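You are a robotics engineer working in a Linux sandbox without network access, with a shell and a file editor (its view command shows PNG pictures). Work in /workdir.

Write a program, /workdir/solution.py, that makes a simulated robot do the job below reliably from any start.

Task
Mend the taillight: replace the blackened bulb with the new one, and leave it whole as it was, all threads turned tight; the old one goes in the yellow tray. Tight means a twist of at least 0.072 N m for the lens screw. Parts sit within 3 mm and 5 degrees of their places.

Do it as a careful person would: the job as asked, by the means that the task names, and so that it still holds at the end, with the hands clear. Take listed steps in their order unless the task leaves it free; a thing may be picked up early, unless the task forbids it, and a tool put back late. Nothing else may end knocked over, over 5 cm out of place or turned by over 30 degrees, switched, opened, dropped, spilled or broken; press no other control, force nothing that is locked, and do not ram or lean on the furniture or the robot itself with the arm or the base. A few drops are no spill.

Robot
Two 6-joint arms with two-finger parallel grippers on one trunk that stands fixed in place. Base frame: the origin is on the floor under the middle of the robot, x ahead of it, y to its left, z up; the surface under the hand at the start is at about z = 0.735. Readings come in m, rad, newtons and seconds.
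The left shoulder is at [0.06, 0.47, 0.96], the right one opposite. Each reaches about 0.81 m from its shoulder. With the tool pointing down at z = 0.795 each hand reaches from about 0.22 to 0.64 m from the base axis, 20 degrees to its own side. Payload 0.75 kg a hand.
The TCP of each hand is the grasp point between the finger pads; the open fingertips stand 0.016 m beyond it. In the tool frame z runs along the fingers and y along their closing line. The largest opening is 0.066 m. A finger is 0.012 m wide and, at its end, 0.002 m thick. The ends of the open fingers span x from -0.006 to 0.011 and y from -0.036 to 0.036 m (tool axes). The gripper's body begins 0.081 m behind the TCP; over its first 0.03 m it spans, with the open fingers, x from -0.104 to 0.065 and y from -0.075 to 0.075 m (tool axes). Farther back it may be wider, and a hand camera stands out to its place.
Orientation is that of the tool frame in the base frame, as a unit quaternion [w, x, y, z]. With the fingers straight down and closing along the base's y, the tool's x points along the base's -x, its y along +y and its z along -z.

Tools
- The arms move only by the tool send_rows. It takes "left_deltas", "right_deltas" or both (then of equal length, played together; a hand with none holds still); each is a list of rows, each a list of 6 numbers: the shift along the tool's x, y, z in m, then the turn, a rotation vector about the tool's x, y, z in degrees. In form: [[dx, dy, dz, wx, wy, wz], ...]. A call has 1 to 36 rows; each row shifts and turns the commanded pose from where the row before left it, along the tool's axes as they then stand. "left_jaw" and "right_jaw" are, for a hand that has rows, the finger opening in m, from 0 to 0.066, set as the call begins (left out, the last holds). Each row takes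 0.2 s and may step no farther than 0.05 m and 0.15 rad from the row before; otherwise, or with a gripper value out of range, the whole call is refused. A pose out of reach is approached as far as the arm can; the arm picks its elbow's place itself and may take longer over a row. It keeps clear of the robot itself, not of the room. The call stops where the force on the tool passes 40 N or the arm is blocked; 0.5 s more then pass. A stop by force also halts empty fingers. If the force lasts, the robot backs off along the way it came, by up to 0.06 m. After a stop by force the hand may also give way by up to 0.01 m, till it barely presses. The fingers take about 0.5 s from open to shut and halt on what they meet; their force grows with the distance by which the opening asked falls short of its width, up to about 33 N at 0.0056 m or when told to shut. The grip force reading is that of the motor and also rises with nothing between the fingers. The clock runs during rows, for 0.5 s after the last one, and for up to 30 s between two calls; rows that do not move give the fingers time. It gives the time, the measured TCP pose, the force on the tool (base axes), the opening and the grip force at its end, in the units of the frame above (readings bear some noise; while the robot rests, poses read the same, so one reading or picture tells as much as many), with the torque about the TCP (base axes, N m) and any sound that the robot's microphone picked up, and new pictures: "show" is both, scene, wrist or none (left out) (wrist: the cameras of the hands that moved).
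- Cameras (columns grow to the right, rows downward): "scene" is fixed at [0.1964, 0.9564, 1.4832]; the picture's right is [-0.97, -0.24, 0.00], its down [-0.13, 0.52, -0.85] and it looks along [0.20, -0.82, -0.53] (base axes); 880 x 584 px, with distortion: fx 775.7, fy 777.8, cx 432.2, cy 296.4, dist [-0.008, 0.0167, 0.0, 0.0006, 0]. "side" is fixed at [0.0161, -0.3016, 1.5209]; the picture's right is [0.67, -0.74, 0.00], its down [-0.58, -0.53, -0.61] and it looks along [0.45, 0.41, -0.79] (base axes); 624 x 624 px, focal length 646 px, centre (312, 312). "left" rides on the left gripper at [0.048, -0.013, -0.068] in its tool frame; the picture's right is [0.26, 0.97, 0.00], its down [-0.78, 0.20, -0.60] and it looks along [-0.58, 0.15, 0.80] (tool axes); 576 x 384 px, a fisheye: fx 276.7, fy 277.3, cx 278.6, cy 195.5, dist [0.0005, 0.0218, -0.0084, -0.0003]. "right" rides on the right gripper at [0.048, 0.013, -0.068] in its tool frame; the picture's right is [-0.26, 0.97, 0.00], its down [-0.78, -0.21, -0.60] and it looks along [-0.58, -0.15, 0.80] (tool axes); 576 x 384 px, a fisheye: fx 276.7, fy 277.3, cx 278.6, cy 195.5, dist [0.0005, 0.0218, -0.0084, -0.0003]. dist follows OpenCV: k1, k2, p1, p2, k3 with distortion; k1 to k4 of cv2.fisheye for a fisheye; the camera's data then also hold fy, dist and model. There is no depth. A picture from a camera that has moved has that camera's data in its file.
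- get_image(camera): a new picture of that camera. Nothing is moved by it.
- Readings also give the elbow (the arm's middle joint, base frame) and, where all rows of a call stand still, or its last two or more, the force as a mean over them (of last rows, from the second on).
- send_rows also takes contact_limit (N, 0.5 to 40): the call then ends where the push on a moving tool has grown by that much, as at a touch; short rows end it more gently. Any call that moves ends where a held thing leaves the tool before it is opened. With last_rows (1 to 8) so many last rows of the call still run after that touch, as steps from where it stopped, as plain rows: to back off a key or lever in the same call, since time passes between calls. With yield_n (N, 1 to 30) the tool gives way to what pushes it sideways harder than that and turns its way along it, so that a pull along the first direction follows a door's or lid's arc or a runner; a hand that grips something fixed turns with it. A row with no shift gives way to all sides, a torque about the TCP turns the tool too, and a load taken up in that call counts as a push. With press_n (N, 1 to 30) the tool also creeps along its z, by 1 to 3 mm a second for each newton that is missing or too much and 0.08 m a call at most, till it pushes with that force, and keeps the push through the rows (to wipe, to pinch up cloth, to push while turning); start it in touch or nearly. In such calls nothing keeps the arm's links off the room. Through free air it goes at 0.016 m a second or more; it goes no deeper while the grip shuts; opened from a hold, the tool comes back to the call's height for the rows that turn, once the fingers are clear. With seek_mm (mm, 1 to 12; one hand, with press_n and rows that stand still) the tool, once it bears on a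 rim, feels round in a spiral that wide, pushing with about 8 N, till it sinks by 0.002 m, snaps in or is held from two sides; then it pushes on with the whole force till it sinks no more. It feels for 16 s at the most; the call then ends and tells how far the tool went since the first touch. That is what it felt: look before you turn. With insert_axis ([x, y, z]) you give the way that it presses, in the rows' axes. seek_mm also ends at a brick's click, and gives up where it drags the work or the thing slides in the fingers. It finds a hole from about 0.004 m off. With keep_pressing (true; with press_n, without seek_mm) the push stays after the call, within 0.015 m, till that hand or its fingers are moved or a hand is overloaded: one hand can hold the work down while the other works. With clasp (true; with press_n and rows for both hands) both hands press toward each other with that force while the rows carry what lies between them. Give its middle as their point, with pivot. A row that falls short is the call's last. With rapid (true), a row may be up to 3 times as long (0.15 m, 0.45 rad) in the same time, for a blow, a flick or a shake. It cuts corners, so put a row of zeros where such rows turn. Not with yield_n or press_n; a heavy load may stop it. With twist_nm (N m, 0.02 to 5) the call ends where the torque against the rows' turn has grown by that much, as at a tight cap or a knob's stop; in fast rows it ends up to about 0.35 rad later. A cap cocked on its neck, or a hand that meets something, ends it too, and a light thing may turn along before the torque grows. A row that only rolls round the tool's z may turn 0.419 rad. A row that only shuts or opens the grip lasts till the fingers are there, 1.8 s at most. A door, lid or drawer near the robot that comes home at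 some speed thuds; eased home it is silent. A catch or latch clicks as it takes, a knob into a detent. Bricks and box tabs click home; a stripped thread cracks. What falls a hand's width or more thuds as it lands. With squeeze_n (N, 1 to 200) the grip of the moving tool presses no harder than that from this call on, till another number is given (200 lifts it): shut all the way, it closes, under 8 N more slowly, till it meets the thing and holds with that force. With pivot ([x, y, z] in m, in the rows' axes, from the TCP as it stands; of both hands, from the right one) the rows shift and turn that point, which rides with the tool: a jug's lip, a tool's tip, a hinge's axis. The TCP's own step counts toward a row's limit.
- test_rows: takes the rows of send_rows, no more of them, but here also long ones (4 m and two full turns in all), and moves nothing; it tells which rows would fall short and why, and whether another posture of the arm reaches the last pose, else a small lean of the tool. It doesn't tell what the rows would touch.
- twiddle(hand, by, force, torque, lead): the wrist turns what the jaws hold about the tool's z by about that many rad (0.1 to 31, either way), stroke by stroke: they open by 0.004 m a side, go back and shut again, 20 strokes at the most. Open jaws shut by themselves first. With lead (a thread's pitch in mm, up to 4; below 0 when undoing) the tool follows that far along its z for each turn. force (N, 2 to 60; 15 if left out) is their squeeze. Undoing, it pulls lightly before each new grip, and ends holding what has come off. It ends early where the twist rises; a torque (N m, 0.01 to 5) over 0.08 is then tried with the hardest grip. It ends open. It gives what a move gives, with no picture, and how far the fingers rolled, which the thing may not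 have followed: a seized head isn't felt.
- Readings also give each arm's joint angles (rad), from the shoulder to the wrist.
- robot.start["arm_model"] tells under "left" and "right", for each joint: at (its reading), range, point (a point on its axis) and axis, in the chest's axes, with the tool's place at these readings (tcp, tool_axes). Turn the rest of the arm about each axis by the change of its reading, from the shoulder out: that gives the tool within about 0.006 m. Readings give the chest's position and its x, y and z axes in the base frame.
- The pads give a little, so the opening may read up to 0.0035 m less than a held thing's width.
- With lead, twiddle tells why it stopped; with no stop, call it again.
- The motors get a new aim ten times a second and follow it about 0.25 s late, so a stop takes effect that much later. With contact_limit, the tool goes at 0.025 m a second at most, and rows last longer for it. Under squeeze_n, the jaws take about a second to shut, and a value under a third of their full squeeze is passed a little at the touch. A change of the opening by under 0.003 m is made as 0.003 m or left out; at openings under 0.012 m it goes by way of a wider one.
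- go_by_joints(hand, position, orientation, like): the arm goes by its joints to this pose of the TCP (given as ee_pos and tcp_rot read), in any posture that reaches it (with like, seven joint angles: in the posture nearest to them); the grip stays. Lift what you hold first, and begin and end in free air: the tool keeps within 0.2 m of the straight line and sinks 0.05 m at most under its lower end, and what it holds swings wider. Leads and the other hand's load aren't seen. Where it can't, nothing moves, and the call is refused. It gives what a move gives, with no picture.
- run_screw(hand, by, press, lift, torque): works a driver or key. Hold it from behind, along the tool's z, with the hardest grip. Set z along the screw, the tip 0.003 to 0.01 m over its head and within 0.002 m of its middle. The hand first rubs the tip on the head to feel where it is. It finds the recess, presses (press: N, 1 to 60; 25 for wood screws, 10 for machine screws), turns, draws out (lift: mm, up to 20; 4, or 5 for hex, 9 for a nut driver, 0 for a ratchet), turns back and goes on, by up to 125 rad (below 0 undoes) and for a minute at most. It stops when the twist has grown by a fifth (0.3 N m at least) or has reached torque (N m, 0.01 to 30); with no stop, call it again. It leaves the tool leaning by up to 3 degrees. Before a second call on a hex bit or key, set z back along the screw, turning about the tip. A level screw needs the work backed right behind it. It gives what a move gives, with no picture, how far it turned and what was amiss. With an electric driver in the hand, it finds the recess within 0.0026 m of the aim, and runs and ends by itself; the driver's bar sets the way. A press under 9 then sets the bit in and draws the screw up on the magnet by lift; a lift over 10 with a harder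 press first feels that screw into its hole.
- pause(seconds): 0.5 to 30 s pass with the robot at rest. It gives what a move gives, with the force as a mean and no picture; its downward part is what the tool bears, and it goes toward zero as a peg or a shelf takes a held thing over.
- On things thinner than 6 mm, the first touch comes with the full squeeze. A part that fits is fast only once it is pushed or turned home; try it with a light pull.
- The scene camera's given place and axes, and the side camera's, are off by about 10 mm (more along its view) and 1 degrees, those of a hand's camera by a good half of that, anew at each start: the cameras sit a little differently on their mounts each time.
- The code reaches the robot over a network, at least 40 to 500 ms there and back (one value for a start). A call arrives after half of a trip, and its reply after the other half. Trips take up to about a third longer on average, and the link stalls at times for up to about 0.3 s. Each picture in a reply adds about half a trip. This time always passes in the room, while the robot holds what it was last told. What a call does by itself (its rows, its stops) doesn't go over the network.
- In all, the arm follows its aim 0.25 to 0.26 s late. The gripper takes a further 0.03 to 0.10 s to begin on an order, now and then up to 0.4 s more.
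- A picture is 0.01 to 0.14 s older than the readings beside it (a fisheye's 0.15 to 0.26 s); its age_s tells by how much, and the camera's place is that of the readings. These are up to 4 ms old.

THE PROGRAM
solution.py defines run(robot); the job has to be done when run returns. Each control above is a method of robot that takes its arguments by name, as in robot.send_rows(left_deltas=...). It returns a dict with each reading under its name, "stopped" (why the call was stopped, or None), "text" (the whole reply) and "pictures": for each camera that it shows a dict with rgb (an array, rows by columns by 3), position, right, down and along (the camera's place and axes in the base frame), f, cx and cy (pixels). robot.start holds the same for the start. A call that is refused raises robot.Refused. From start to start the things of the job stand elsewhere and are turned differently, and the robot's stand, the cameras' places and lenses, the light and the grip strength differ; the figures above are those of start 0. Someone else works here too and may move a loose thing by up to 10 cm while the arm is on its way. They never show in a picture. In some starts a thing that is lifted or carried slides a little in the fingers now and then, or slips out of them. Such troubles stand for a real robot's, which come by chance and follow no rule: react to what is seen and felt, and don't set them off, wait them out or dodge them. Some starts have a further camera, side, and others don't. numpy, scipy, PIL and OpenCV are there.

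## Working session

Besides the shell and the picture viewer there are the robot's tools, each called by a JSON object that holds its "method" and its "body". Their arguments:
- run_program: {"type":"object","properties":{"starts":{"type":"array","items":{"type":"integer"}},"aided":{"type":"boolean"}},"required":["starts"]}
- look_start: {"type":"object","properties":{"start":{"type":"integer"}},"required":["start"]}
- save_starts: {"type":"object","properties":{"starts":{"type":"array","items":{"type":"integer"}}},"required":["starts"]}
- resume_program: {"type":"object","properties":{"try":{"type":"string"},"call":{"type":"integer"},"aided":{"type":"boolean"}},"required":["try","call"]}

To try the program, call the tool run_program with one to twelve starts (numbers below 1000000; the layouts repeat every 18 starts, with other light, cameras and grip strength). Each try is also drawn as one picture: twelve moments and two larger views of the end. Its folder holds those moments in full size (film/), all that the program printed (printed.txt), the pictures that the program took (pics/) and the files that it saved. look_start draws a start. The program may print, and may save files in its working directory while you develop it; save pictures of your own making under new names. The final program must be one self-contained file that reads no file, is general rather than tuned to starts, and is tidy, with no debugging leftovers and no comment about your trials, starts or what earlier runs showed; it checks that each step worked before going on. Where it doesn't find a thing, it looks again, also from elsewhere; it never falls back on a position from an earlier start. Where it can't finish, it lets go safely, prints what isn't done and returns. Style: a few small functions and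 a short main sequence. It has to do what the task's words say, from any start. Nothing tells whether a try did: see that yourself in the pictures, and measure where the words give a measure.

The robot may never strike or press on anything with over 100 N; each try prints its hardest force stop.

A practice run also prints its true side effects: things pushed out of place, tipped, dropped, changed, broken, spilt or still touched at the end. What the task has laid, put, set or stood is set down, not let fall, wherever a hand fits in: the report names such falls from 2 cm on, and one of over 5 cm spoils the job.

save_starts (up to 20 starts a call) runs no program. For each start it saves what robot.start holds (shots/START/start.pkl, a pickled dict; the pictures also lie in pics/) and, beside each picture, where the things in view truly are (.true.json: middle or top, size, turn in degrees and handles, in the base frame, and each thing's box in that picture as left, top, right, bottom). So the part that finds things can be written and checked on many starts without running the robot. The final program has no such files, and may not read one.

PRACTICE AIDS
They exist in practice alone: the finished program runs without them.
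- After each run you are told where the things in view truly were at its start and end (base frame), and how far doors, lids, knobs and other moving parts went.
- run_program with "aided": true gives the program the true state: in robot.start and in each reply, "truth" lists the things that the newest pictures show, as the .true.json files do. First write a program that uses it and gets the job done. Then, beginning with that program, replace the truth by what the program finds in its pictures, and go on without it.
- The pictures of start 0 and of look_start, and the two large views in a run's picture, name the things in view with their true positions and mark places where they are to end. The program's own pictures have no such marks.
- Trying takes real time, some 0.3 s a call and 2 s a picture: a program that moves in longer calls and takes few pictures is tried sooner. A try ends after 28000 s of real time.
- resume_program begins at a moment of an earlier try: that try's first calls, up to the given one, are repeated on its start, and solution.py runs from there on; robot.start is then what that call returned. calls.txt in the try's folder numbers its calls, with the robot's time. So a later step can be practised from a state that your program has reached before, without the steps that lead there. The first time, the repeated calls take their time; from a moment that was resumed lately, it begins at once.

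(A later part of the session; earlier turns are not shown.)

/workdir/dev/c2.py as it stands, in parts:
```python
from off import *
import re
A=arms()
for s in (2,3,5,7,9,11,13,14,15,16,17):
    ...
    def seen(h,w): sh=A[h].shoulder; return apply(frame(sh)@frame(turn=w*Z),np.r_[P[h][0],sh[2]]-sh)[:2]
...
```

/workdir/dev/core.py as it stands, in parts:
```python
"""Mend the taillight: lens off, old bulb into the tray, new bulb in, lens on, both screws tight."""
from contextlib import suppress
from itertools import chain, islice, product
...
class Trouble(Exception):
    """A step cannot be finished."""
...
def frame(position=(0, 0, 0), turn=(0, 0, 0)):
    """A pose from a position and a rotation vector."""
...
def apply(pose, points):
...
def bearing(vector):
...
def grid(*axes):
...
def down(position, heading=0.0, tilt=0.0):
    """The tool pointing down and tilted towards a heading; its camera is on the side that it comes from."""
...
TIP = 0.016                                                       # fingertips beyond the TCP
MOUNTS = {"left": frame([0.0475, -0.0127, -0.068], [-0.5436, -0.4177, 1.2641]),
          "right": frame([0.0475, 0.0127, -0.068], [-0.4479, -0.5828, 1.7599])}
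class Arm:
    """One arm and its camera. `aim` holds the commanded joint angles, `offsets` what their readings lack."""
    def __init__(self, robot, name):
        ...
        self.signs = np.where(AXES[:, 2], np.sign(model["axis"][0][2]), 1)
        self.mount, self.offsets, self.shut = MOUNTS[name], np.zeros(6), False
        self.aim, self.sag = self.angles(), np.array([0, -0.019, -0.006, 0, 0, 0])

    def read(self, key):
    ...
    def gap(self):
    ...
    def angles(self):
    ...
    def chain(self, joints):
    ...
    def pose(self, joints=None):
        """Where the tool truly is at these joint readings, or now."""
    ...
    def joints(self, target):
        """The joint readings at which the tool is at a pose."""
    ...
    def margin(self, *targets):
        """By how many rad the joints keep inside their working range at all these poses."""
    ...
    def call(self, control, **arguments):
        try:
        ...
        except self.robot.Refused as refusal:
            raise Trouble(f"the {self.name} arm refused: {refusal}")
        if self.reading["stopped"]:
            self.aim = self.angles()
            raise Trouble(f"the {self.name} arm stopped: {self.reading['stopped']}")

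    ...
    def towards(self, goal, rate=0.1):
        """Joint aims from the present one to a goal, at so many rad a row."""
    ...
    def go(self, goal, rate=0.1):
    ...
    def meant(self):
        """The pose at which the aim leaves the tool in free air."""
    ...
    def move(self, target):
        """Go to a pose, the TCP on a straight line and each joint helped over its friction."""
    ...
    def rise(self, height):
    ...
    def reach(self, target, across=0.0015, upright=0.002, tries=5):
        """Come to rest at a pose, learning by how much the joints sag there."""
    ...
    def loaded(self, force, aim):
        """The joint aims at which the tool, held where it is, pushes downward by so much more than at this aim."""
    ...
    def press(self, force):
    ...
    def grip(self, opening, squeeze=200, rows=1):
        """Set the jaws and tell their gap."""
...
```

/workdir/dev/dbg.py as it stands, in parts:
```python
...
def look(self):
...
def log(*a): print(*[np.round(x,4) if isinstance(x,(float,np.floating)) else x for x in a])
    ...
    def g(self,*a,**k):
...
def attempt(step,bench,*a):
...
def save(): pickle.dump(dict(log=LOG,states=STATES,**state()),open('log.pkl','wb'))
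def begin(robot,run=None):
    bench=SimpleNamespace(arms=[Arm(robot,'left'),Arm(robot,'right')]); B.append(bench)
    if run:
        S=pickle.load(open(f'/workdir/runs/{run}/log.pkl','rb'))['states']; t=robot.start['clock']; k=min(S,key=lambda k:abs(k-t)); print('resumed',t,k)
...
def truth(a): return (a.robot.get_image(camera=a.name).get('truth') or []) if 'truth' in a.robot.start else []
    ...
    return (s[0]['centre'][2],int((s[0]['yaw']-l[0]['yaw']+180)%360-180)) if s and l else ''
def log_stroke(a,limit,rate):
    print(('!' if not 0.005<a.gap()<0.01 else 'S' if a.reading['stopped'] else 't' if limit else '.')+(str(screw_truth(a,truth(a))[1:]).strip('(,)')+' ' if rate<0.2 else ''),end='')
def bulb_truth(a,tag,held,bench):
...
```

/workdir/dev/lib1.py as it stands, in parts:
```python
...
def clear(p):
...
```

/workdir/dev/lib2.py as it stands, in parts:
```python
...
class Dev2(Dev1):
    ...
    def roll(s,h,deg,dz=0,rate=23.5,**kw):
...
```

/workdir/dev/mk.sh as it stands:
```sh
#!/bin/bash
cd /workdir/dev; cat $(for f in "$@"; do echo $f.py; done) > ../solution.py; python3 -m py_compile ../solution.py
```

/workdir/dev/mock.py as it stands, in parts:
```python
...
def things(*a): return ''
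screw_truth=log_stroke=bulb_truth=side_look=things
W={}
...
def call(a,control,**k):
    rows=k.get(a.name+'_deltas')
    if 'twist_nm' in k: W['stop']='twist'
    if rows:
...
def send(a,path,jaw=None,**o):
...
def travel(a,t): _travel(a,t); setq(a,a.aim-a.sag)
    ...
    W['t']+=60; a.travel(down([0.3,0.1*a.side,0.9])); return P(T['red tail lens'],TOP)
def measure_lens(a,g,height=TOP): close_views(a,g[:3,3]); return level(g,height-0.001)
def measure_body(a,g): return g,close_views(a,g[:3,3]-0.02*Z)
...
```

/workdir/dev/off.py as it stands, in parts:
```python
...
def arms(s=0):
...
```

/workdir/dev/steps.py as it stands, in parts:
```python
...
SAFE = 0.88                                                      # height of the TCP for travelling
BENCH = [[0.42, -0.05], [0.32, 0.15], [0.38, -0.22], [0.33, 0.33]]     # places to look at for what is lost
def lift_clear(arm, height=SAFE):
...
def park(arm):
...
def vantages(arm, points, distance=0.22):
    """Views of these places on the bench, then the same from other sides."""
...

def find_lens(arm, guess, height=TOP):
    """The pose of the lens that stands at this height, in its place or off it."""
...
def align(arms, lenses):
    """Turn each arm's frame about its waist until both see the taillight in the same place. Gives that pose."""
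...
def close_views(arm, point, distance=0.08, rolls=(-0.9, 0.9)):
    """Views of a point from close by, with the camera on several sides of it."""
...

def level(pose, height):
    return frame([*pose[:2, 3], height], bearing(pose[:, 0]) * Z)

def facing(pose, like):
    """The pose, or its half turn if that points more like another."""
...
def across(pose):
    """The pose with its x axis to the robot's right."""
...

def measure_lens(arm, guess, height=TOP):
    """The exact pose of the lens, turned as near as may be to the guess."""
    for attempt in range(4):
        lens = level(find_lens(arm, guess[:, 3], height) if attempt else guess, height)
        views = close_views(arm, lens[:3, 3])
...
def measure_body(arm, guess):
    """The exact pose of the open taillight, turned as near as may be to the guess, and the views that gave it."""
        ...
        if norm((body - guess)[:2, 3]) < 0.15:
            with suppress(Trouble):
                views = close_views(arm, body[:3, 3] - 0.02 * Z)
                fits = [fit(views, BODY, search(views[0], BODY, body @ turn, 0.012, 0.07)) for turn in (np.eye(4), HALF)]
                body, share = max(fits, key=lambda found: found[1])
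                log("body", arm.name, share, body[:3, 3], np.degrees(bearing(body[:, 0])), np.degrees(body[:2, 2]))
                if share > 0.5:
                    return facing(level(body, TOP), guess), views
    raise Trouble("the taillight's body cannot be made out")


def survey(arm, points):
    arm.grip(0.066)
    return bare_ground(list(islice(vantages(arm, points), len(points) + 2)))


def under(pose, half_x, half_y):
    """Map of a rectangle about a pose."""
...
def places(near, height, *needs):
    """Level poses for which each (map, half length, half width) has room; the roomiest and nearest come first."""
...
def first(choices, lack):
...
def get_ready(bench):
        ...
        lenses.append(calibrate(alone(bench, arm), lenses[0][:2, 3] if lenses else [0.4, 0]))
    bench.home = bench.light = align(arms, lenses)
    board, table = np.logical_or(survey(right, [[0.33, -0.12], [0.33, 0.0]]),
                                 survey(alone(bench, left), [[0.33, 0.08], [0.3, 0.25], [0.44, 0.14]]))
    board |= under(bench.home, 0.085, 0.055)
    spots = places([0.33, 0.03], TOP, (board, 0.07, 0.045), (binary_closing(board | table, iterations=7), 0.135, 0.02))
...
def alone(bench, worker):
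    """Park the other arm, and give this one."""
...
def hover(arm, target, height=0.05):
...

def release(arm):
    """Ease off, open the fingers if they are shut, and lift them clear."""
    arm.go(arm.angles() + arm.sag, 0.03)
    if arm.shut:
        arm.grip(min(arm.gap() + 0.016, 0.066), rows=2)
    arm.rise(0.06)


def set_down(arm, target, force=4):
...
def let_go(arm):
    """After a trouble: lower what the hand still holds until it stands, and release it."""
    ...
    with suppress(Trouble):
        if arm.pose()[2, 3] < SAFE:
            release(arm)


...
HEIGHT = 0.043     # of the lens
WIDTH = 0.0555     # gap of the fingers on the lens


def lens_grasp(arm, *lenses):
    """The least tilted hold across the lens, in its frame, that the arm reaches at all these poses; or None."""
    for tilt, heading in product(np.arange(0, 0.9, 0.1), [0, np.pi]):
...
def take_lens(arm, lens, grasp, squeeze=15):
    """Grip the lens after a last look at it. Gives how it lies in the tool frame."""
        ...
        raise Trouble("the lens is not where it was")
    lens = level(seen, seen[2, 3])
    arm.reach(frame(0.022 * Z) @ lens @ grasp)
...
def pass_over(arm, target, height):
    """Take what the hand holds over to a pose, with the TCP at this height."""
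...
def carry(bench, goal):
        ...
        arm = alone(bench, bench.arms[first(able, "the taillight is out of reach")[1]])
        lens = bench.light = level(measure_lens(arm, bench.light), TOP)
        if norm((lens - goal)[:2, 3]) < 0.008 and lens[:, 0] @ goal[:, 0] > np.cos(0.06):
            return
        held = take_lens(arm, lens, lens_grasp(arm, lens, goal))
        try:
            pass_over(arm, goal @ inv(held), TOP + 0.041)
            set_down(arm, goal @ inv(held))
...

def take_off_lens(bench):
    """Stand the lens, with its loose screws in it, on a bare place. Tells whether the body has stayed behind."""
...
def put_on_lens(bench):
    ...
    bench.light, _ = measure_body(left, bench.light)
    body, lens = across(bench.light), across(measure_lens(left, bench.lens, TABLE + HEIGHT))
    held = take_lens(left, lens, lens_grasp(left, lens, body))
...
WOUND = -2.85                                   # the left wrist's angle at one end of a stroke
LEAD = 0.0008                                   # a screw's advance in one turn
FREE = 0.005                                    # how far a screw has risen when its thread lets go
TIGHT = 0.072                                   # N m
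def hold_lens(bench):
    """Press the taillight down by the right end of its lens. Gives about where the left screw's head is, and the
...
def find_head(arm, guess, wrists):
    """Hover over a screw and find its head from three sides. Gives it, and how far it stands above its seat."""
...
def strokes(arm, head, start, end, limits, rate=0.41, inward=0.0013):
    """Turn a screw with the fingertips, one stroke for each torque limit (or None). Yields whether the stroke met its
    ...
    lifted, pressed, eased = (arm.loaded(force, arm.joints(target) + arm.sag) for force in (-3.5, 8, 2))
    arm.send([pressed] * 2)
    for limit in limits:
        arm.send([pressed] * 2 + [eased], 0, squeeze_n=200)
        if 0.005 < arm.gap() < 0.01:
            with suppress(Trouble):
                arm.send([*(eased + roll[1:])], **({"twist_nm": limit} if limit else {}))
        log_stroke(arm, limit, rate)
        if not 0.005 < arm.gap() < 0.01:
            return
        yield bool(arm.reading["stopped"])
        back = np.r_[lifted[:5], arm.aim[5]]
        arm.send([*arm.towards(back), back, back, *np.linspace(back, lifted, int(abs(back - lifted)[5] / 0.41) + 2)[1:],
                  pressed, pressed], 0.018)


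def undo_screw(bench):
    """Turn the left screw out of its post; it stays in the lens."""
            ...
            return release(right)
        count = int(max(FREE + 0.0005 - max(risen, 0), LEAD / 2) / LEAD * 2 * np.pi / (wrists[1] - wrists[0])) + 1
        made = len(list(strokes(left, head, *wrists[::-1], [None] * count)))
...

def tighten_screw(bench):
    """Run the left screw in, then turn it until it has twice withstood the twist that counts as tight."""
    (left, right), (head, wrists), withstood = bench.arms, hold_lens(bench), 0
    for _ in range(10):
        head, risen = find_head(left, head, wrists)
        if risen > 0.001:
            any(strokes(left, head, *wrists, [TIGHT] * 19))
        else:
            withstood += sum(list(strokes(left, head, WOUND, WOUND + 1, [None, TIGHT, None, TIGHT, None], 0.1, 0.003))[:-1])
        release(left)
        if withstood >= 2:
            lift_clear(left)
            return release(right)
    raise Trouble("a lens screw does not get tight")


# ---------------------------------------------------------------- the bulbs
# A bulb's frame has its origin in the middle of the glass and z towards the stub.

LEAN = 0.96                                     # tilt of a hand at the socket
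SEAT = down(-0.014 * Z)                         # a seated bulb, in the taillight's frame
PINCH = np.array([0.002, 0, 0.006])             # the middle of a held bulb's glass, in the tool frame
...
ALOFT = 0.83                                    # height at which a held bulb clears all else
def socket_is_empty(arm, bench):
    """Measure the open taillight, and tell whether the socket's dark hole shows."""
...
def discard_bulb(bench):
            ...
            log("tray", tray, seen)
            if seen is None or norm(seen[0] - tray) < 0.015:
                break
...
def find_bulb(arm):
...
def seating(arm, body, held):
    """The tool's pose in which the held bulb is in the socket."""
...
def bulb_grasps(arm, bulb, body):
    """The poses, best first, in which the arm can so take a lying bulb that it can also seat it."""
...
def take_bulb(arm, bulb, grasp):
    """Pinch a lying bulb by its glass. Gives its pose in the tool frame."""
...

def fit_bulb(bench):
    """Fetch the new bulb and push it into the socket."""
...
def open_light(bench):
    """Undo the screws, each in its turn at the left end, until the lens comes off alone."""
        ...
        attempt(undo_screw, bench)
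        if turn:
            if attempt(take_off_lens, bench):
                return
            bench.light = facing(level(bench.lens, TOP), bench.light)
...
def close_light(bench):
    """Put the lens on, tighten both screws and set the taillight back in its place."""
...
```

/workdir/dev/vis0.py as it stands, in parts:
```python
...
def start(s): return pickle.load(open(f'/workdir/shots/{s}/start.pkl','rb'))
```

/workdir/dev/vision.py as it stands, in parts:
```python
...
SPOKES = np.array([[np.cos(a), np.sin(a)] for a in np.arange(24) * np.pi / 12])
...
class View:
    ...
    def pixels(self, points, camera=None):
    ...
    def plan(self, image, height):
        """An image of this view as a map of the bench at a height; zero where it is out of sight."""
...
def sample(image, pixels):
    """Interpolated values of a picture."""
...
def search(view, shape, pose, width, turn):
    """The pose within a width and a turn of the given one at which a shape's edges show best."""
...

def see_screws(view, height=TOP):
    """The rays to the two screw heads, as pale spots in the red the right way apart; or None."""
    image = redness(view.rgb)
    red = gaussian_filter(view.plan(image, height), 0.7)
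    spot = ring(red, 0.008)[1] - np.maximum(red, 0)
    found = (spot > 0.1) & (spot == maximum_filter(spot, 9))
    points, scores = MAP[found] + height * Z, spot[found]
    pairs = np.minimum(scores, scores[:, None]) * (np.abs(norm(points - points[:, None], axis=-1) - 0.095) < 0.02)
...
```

```bash
cd /workdir/dev; python3 - <<'E'
import re
c=open('core.py').read()
c=c.replace('''        self.mount, self.offsets, self.shut = MOUNTS[name], np.zeros(6), False
''','''        self.mount, self.offsets, self.shut, self.heard = MOUNTS[name], np.zeros(6), False, []
''').replace('''            raise Trouble(f"the {self.name} arm refused: {refusal}")
''','''            raise Trouble(f"the {self.name} arm refused: {refusal}")
        self.heard += re.findall("heard: (.*)", self.reading["text"])
''').replace('''from contextlib''','''import re
from contextlib''')
open('core.py','w').write(c)
v=open('vision.py').read()
v=v.replace('def see_screws(view, height=TOP):','def see_screws(view):').replace('view.plan(image, height), 0.7)','view.plan(image, TOP), 0.7)').replace('MAP[found] + height * Z','MAP[found] + TOP * Z')
v+='''

def leaning(view, bulb):
    """The pose of a held bulb, leant sideways about its glass to where its brass shows."""
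    bulb = bulb @ frame(turn=bearing(apply(inv(bulb), view.camera[:3, 3])) * Z)
    flanks = np.vstack([grid([0], [-0.0072, 0.0072], np.r_[0.0135:0.018:4j]), grid([0], [-0.005, 0.005], np.r_[0.0215:0.025:4j])])
    red = np.clip(redness(view.rgb), -0.4, 0)

    def contrast(pose):
        return sum(np.sign(k) * sample(red, view.pixels(apply(pose, flanks * [1, 1 + k, 1]))).sum() for k in (-0.2, -0.1, 0.1, 0.2))

    return max((bulb @ frame(turn=lean * X) for lean in np.arange(-0.3, 0.301, 0.005)), key=contrast)
'''
open('vision.py','w').write(v)
s=open('steps.py').read()
def rep(a,b):
    global s
    assert s.count(a)==1,(s.count(a),a)
    s=s.replace(a,b)
def fn(name,new):
    global s
    m=re.search(r'^def %s\(.*?(?=^\n\n|\Z)'%name,s,re.S|re.M); assert m,name
    s=s[:m.start()]+new.strip('\n')+'\n'+s[m.end():]
fn('find_lens','''
def find_lens(arm, guess):
    """The rough pose of the lens, on the body or off it."""
    arm.grip(0.066)
    for view in vantages(arm, [guess, *BENCH]):
        rays = see_screws(view)
        if rays is not None:
            lens = lens_between(view, rays)
            if abs(lens[2, 3] - TOP) < 0.05:
                return lens
    raise Trouble("the lens is not to be seen")
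''')
rep('''def level(pose, height):
    return frame([*pose[:2, 3], height], bearing(pose[:, 0]) * Z)''','''def level(pose, height=None):
    return frame([*pose[:2, 3], height or pose[2, 3]], bearing(pose[:, 0]) * Z)''')
rep('def measure_lens(arm, guess, height=TOP):','def measure_lens(arm, guess):')
rep('''        lens = level(find_lens(arm, guess[:, 3], height) if attempt else guess, height)''','''        lens = find_lens(arm, guess[:, 3]) if attempt else level(guess)''')
rep('lens = level(seen, seen[2, 3])','lens = level(seen)')
rep('''        lens = bench.light = level(measure_lens(arm, bench.light), TOP)
''','''        lens = bench.light = level(measure_lens(arm, bench.light))
''')
rep('''        held = take_lens(arm, lens, lens_grasp(arm, lens, goal))
''','''        held = take_lens(arm, lens, lens_grasp(arm, lens, goal))
        bench.home = lens if bench.home is None else bench.home
''')
rep('bench.home = bench.light = align(arms, lenses)','bench.light = align(arms, lenses)')
rep('board |= under(bench.home, 0.085, 0.055)','board |= under(bench.light, 0.085, 0.055)')
rep('''WIDTH = 0.0555     # gap of the fingers on the lens
''','''WIDTH = 0.0555     # gap of the fingers on the lens
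LEAN = 0.96        # tilt of the hands where both work on the taillight
RIM = down([0.02, 0, -0.0345], np.pi, LEAN) @ frame([-0.0086, 0, -TIP])     # the right fingers just over the body's rim
LIFT = down([-0.008, 0, -0.004], 0, 0.87)                                   # the left hand on the lens beside them
''')
rep('''LEAN = 0.96                                     # tilt of a hand at the socket
''','')
fn('take_off_lens','''
def lift_lens(bench, lens):
    """Lift the lens with the left hand while the right one holds the body down. Gives how it lies in the tool frame,
    or None if it stays on."""
    left, right = bench.arms
    held = take_lens(alone(bench, right), lens, RIM, 8)
    lens = level(right.pose() @ held, TOP)
    bench.light = facing(lens, bench.light)
    right.grip(WIDTH + 0.005)
    right.rise(-0.004)
    pinned = right.aim
    right.press(6)
    held, heights = take_lens(left, lens, LIFT, 25), np.array([arm.pose()[2, 3] for arm in bench.arms])
    lift_truth(bench, "pinned")
    for force in (8, 14, 20):
        right.go(right.loaded(force, pinned), 0.04)
        left.rise(0.022)
        risen = [arm.pose()[2, 3] for arm in bench.arms] - heights
        lift_truth(bench, force, risen * 1e3)
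        if risen[1] > 0.004:
            break
        if risen[0] > 0.015:
            left.rise(TOP + 0.047 - left.meant()[2, 3])
            lift_truth(bench, "up")
            return held
    let_go(left)
    release(right)


def take_off_lens(bench):
    """Stand the lens, with its loose screws in it, on a bare place. Tells whether the body has stayed behind."""
    left, right = bench.arms
    _, table = survey(alone(bench, left), [[0.3, 0.33], [0.3, 0.2]])
    rests = places([0.3, 0.28], TABLE + HEIGHT, (table & ~under(bench.light, 0.17, 0.08), 0.07, 0.04))
    rest = first((rest for rest in rests if left.margin(rest @ LIFT, frame(0.07 * Z) @ rest @ LIFT) > 0.1),
                 "there is no room for the lens")
    lens = across(measure_lens(left, bench.lens))
    if norm((lens - bench.light)[:2, 3]) < 0.11 and abs(lens[2, 3] - TOP) < 0.005:
        held = lift_lens(bench, level(lens))
        if held is None:
            return False
    else:
        held = take_lens(left, level(lens), lens_grasp(left, rest, lens))
    try:
        pass_over(left, rest @ inv(held), TOP + 0.047)
        release(right)
        set_down(left, rest @ inv(held))
    finally:
        bench.lens = level(left.pose() @ held, TABLE + HEIGHT)
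    bench.lens = measure_lens(left, bench.lens)
    return bench.lens[2, 3] < TABLE + HEIGHT + 0.0035
''')
rep('measure_lens(left, bench.lens, TABLE + HEIGHT))','measure_lens(left, bench.lens))')
rep('''        if turn:
            if attempt(take_off_lens, bench):''','''        if turn:
            bench.lens = bench.light
            if attempt(take_off_lens, bench):''')
rep('''def release(arm):
    """Ease off, open the fingers if they are shut, and lift them clear."""
    arm.go(arm.angles() + arm.sag, 0.03)
    if arm.shut:
        arm.grip(min(arm.gap() + 0.016, 0.066), rows=2)
    arm.rise(0.06)
''','''def release(arm):
    """Ease off, open the fingers if they are shut, and lift them clear."""
    if arm.pose()[2, 3] < SAFE:
        arm.go(arm.angles() + arm.sag, 0.03)
        if arm.shut:
            arm.grip(min(arm.gap() + 0.016, 0.066), rows=2)
        arm.rise(0.06)
''')
rep('''        if arm.pose()[2, 3] < SAFE:
            release(arm)
''','''        release(arm)
''')
rep('''    arm.send([pressed] * 2)
    for limit in limits:
        arm.send([pressed] * 2 + [eased], 0, squeeze_n=200)
        if 0.005 < arm.gap() < 0.01:
            with suppress(Trouble):
                arm.send([*(eased + roll[1:])], **({"twist_nm": limit} if limit else {}))
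        log_stroke(arm, limit, rate)
        if not 0.005 < arm.gap() < 0.01:
            return
        yield bool(arm.reading["stopped"])
        back = np.r_[lifted[:5], arm.aim[5]]
        arm.send([*arm.towards(back), back, back, *np.linspace(back, lifted, int(abs(back - lifted)[5] / 0.41) + 2)[1:],
                  pressed, pressed], 0.018)
''','''    with suppress(Trouble):
        arm.send([pressed] * 2)
        for limit in limits:
            arm.send([pressed] * 2 + [eased], 0, squeeze_n=200)
            if 0.005 < arm.gap() < 0.01:
                with suppress(Trouble):
                    arm.send([*(eased + roll[1:])], **({"twist_nm": limit} if limit else {}))
            log_stroke(arm, limit, rate, eased)
            if not 0.005 < arm.gap() < 0.01:
                return
            yield "torque" in str(arm.reading["stopped"])
            back = np.r_[lifted[:5], arm.aim[5]]
            arm.send([*arm.towards(back), back, back, *np.linspace(back, lifted, int(abs(back - lifted)[5] / 0.41) + 2)[1:],
                      pressed, pressed], 0.018)
''')
rep('''def undo_screw(bench):''','''def strokes_for(height, wrists):
    """How many whole strokes move a screw by this height."""
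    return int(height / LEAD * 2 * np.pi / (wrists[1] - wrists[0]))


def undo_screw(bench):''')
rep('count = int(max(FREE + 0.0005 - max(risen, 0), LEAD / 2) / LEAD * 2 * np.pi / (wrists[1] - wrists[0])) + 1','count = strokes_for(max(FREE + 0.0005 - max(risen, 0), LEAD / 2), wrists) + 1')
fn('tighten_screw','''
def tighten_screw(bench):
    """Run the left screw in, then turn it slowly until it has three times withstood the twist that counts as tight."""
    (left, right), (head, wrists), withstood = bench.arms, hold_lens(bench), 0
    for _ in range(10):
        head, risen = find_head(left, head, wrists)
        if risen > 0.001:
            any(strokes(left, head, *wrists, [None] * (strokes_for(min(risen, FREE), wrists) - 1) + [TIGHT] * 9))
        else:
            stops = filter(None, strokes(left, head, WOUND, WOUND + 1, [None, TIGHT] * 5, 0.1, 0.003))
            withstood += len(list(islice(stops, 3 - withstood)))
        release(left)
        if withstood == 3:
            lift_clear(left)
            return release(right)
    raise Trouble("a lens screw does not get tight")
''')
rep('if seen is None or norm(seen[0] - tray) < 0.015:','if seen is None or norm(seen[0] - tray) < (0.015 if seen[1] else 0.035):')
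fn('fit_bulb','''
def feel_in(arm, target):
    """Lower a held bulb on to the socket, swaying so that its stub finds the hole. Tells whether it has sunk in."""
    goal, sway = arm.loaded(2, arm.joints(target) + arm.sag), np.outer(np.sin(np.arange(30) * np.pi / 3), np.eye(6)[0])
    arm.send([*(np.linspace(arm.aim, goal, 30) + 0.008 * sway), goal, goal])
    return arm.pose()[2, 3] < target[2, 3] + 0.0042


def push_home(arm, most):
    """Press down ever harder, by so many newtons at most, until the bulb is heard to snap in."""
    rest = arm.angles() + arm.sag
    for force in range(8, most, 3):
        if "snap" in arm.heard or arm.read("ft_force")[2] > most + 6:
            break
        arm.go(arm.loaded(force, rest), 0.04)
        log("push", force, arm.read("ft_force"), arm.pose()[:3, 3] * 1e3)
    release(arm)


def fit_bulb(bench):
    """Fetch the new bulb and push it into the socket."""
    left, right = bench.arms
    if socket_is_empty(right, bench):
        bulb = find_bulb(right)
        held = take_bulb(right, bulb, first(bulb_grasps(right, bulb, bench.light), "the new bulb is out of reach"))
        pass_over(right, seating(right, bench.light, held), ALOFT)
        for _ in range(2):
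            right.reach(frame(0.032 * Z) @ seating(right, bench.light, held))
            view = right.look()
            bulb = leaning(view, view.tool @ held)
            log("lean", np.degrees(np.arccos(bulb[:, 2] @ (view.tool @ held)[:, 2])))
            bulb_truth(right, "high", held, bench)
            held = inv(view.tool) @ bulb
        experiment(bench, held)
        target = seating(right, bench.light, held)
        for shift in [0 * Z, *(0.002 * np.c_[SPOKES[[18, 6, 12, 0]], np.zeros(4)])]:
            right.reach(frame(shift + 0.011 * Z) @ target, 0.0007, 0.002, 6)
            if feel_in(right, frame(shift) @ target):
                break
        else:
            raise Trouble("the new bulb does not go in")
        push_home(right, PINCH_PUSH())
        bulb_truth(right, "let go", held, bench)
        if socket_is_empty(right, bench):
            raise Trouble("the new bulb is not in the socket")


def press_bulb(bench):
    """Unless the new bulb has been heard to snap in, press on its top with the shut fingers."""
    if not any("snap" in arm.heard for arm in bench.arms):
        left = alone(bench, bench.arms[0])
        top = apply(measure_body(left, bench.light)[0] @ SEAT, -GLASS * Z)
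        target = down(top, bearing(top - left.shoulder)) @ frame([-0.0037, 0, -TIP])
        left.grip(0)
        hover(left, target, 0.04)
        left.reach(frame(0.006 * Z) @ target, 0.001)
        left.move(target)
        push_home(left, 27)
        if "snap" not in left.heard:
            raise Trouble("the new bulb does not snap in")
''')
open('steps.py','w').write(s)
d=open('dbg.py').read()
d=d.replace("Arm(robot,'right')]); B.append","Arm(robot,'right')],home=None); B.append")
d=d.replace("def log_stroke(a,limit,rate):\n    print(('!' if not 0.005<a.gap()<0.01 else 'S' if a.reading['stopped'] else","def log_stroke(a,limit,rate,eased):\n    print(('!' if not 0.005<a.gap()<0.01 else ('S%.0f:'%np.degrees(a.aim[5]-eased[5]) if 'torque' in a.reading['stopped'] else 'F') if a.reading['stopped'] else")
d+='''
def lift_truth(bench,*tag):
    L,R=bench.arms; t=truth(R)+truth(L); o=sorted({(x['name'][-4:],*[round(c*1e3) for c in x['centre']],x['tilt']) for x in t if any(n in x['name'] for n in('lens','body'))})
    print(' ',*tag,'FL',L.read('ft_force'),'FR',R.read('ft_force'),'zR %.1f'%(R.pose()[2,3]*1e3),R.gap(),o)
def experiment(bench,held): pass
def PINCH_PUSH(): return 21
'''
open('dbg.py','w').write(d)
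m=open('mock.py').read()
m=m.replace('screw_truth=log_stroke=bulb_truth=side_look=things','screw_truth=log_stroke=bulb_truth=side_look=lift_truth=experiment=things\ndef PINCH_PUSH(): return 21\ndef leaning(v,b): return b').replace("def measure_lens(a,g,height=TOP): close_views(a,g[:3,3]); return level(g,height-0.001)","def measure_lens(a,g): close_views(a,g[:3,3]); return level(g)").replace("Arm(robot,'right')])\ndef save","Arm(robot,'right')],home=None)\ndef save").replace("W['stop']='twist'","W['stop']='torque'")
open('mock.py','w').write(m)
E
cat > t9.py <<'E'
def run(robot):
    bench=begin(robot)
    try:
        attempt(get_ready, bench)
        open_light(bench)
        attempt(discard_bulb, bench)
        attempt(fit_bulb, bench)
        try: attempt(press_bulb, bench)
        except Trouble as e: print('TROUBLE',e)
        close_light(bench)
        for arm in bench.arms: park(arm)
    except Trouble as e: print('TROUBLE',e)
    finally: save()
E
python3 mock.py t9 | cut -c1-220
```

```text
0 1453 ['press_bulb: the new bulb does not snap in', 'TROUBLE press_bulb'] 124.0 78
1 1445 ['press_bulb: the new bulb does not snap in', 'TROUBLE press_bulb'] 75.0 78
2 1457 ['press_bulb: the new bulb does not snap in', 'TROUBLE press_bulb'] 89.0 78
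3 1471 ['press_bulb: the new bulb does not snap in', 'TROUBLE press_bulb'] -138.0 78
4 1476 ['press_bulb: the new bulb does not snap in', 'TROUBLE press_bulb'] -135.0 78
5 1466 ['press_bulb: the new bulb does not snap in', 'TROUBLE press_bulb'] -157.0 105
6 1494 ['press_bulb: the new bulb does not snap in', 'TROUBLE press_bulb'] -106.0 78
7 1462 ['press_bulb: the new bulb does not snap in', 'TROUBLE press_bulb'] -108.0 78
8 1459 ['press_bulb: the new bulb does not snap in', 'TROUBLE press_bulb'] 162.0 78
9 1494 ['press_bulb: the new bulb does not snap in', 'TROUBLE press_bulb'] -88.0 78
10 1470 ['press_bulb: the new bulb does not snap in', 'TROUBLE press_bulb'] -45.0 78
11 1467 ['press_bulb: the new bulb does not snap in', 'TROUBLE press_bulb'] -92.0 78
12 1463 ['press_bulb: the new bulb does not snap in', 'TROUBLE press_bulb'] 125.0 78
13 1434 ['press_bulb: the new bulb does not snap in', 'TROUBLE press_bulb'] 5.0 78
14 1439 ['press_bulb: the new bulb does not snap in', 'TROUBLE press_bulb'] 13.0 78
15 165 ['get_ready: there is no room to work in', 'TROUBLE get_ready'] 112.0 78
16 1472 ['press_bulb: the new bulb does not snap in', 'TROUBLE press_bulb'] 31.0 78
17 1454 ['press_bulb: the new bulb does not snap in', 'TROUBLE press_bulb'] 58.0 78<string>:674: RuntimeWarning: invalid value encountered in arccos
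```

```bash
cd /workdir/dev; python3 - <<'E'
s=open('steps.py').read()
a='''        held = take_bulb(right, bulb, first(bulb_grasps(right, bulb, bench.light), "the new bulb is out of reach"))
'''
assert a in s
s=s.replace(a,'''        grasp = first(bulb_grasps(right, bulb, bench.light), "the new bulb is out of reach")
        held = take_bulb(right, bulb, grasp)
''').replace('''        else:
            raise Trouble("the new bulb does not go in")''','''        else:
            pass_over(right, grasp, ALOFT)
            set_down(right, grasp, 2)
            raise Trouble("the new bulb does not go in")''')
open('steps.py','w').write(s)
E
cat > t13.py <<'E'
def PINCH_PUSH(): return 0 if B[0].spot[1,3]>0.02 else 21
def refit(bench,R):
    v=R.look(); f,share=fit([v],BODY,search(v,BODY,bench.light,0.004,0.035),0.004,0.002); d=(f-bench.light)[:2,3]*1e3
    if share>0.4: bench.light=level(f,TOP)
    return 'body %.2f %s'%(share,d.round(1))
def experiment(bench,held):
    L,R=bench.arms
    def one(kind,off):
        R.reach(frame(0.011*Z)@seating(R,bench.light,held),0.002,0.003); b=refit(bench,R)
        target=seating(R,bench.light,held); trial=frame([off[0]*1e-3,off[1]*1e-3,0])@target
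        R.reach(frame(0.011*Z)@trial,0.0007,0.002,6); p0=(R.pose()-target)[:3,3]*1e3; txt=''
        if kind=='peck': R.move(frame(0.004*Z)@trial); R.press(3)
        elif kind=='sway': feel_in(R,trial)
        else:
            try: R.send([R.aim]*2,press_n=5,seek_mm=5,insert_axis=(-R.chain(R.aim)[2,:3]).tolist())
            except Trouble as e: txt=str(e)
            txt+=str([l for l in R.reading['text'].split('\n') if not l.startswith(('left','right','chest','clock'))])[:260]; R.aim=R.angles()+R.sag
        p1=(R.pose()-target)[:3,3]*1e3; print(kind,off,b,'from',p0.round(1),'to',p1.round(1),'IN' if p1[2]<4.2 else '--',R.read('ft_force')[2],txt)
        if 'snap' in R.heard: return True
        R.go(R.angles()+R.sag,0.03); R.rise(0.018)
        if kind=='seek': R.travel(frame(0.025*Z)@target)
    for kind,offs in(('peck',[(0,0),(1.5,0),(-1.5,0),(0,1.5),(0,-1.5)]),('sway',[(0,0),(2.5,0),(-2.5,0),(0,2.5),(0,-2.5),(-2,-2),(2,2)]),('seek',[(2.5,0),(-2,2),(0,-3)])):
        for off in offs:
            if one(kind,off): raise Trouble('snapped in experiment')
        bulb_truth(R,kind,held,bench)
    R.reach(frame(0.011*Z)@seating(R,bench.light,held),0.002,0.003); refit(bench,R)
E
./mk.sh core vision steps dbg t9 t13
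```

```text
(no output)
```

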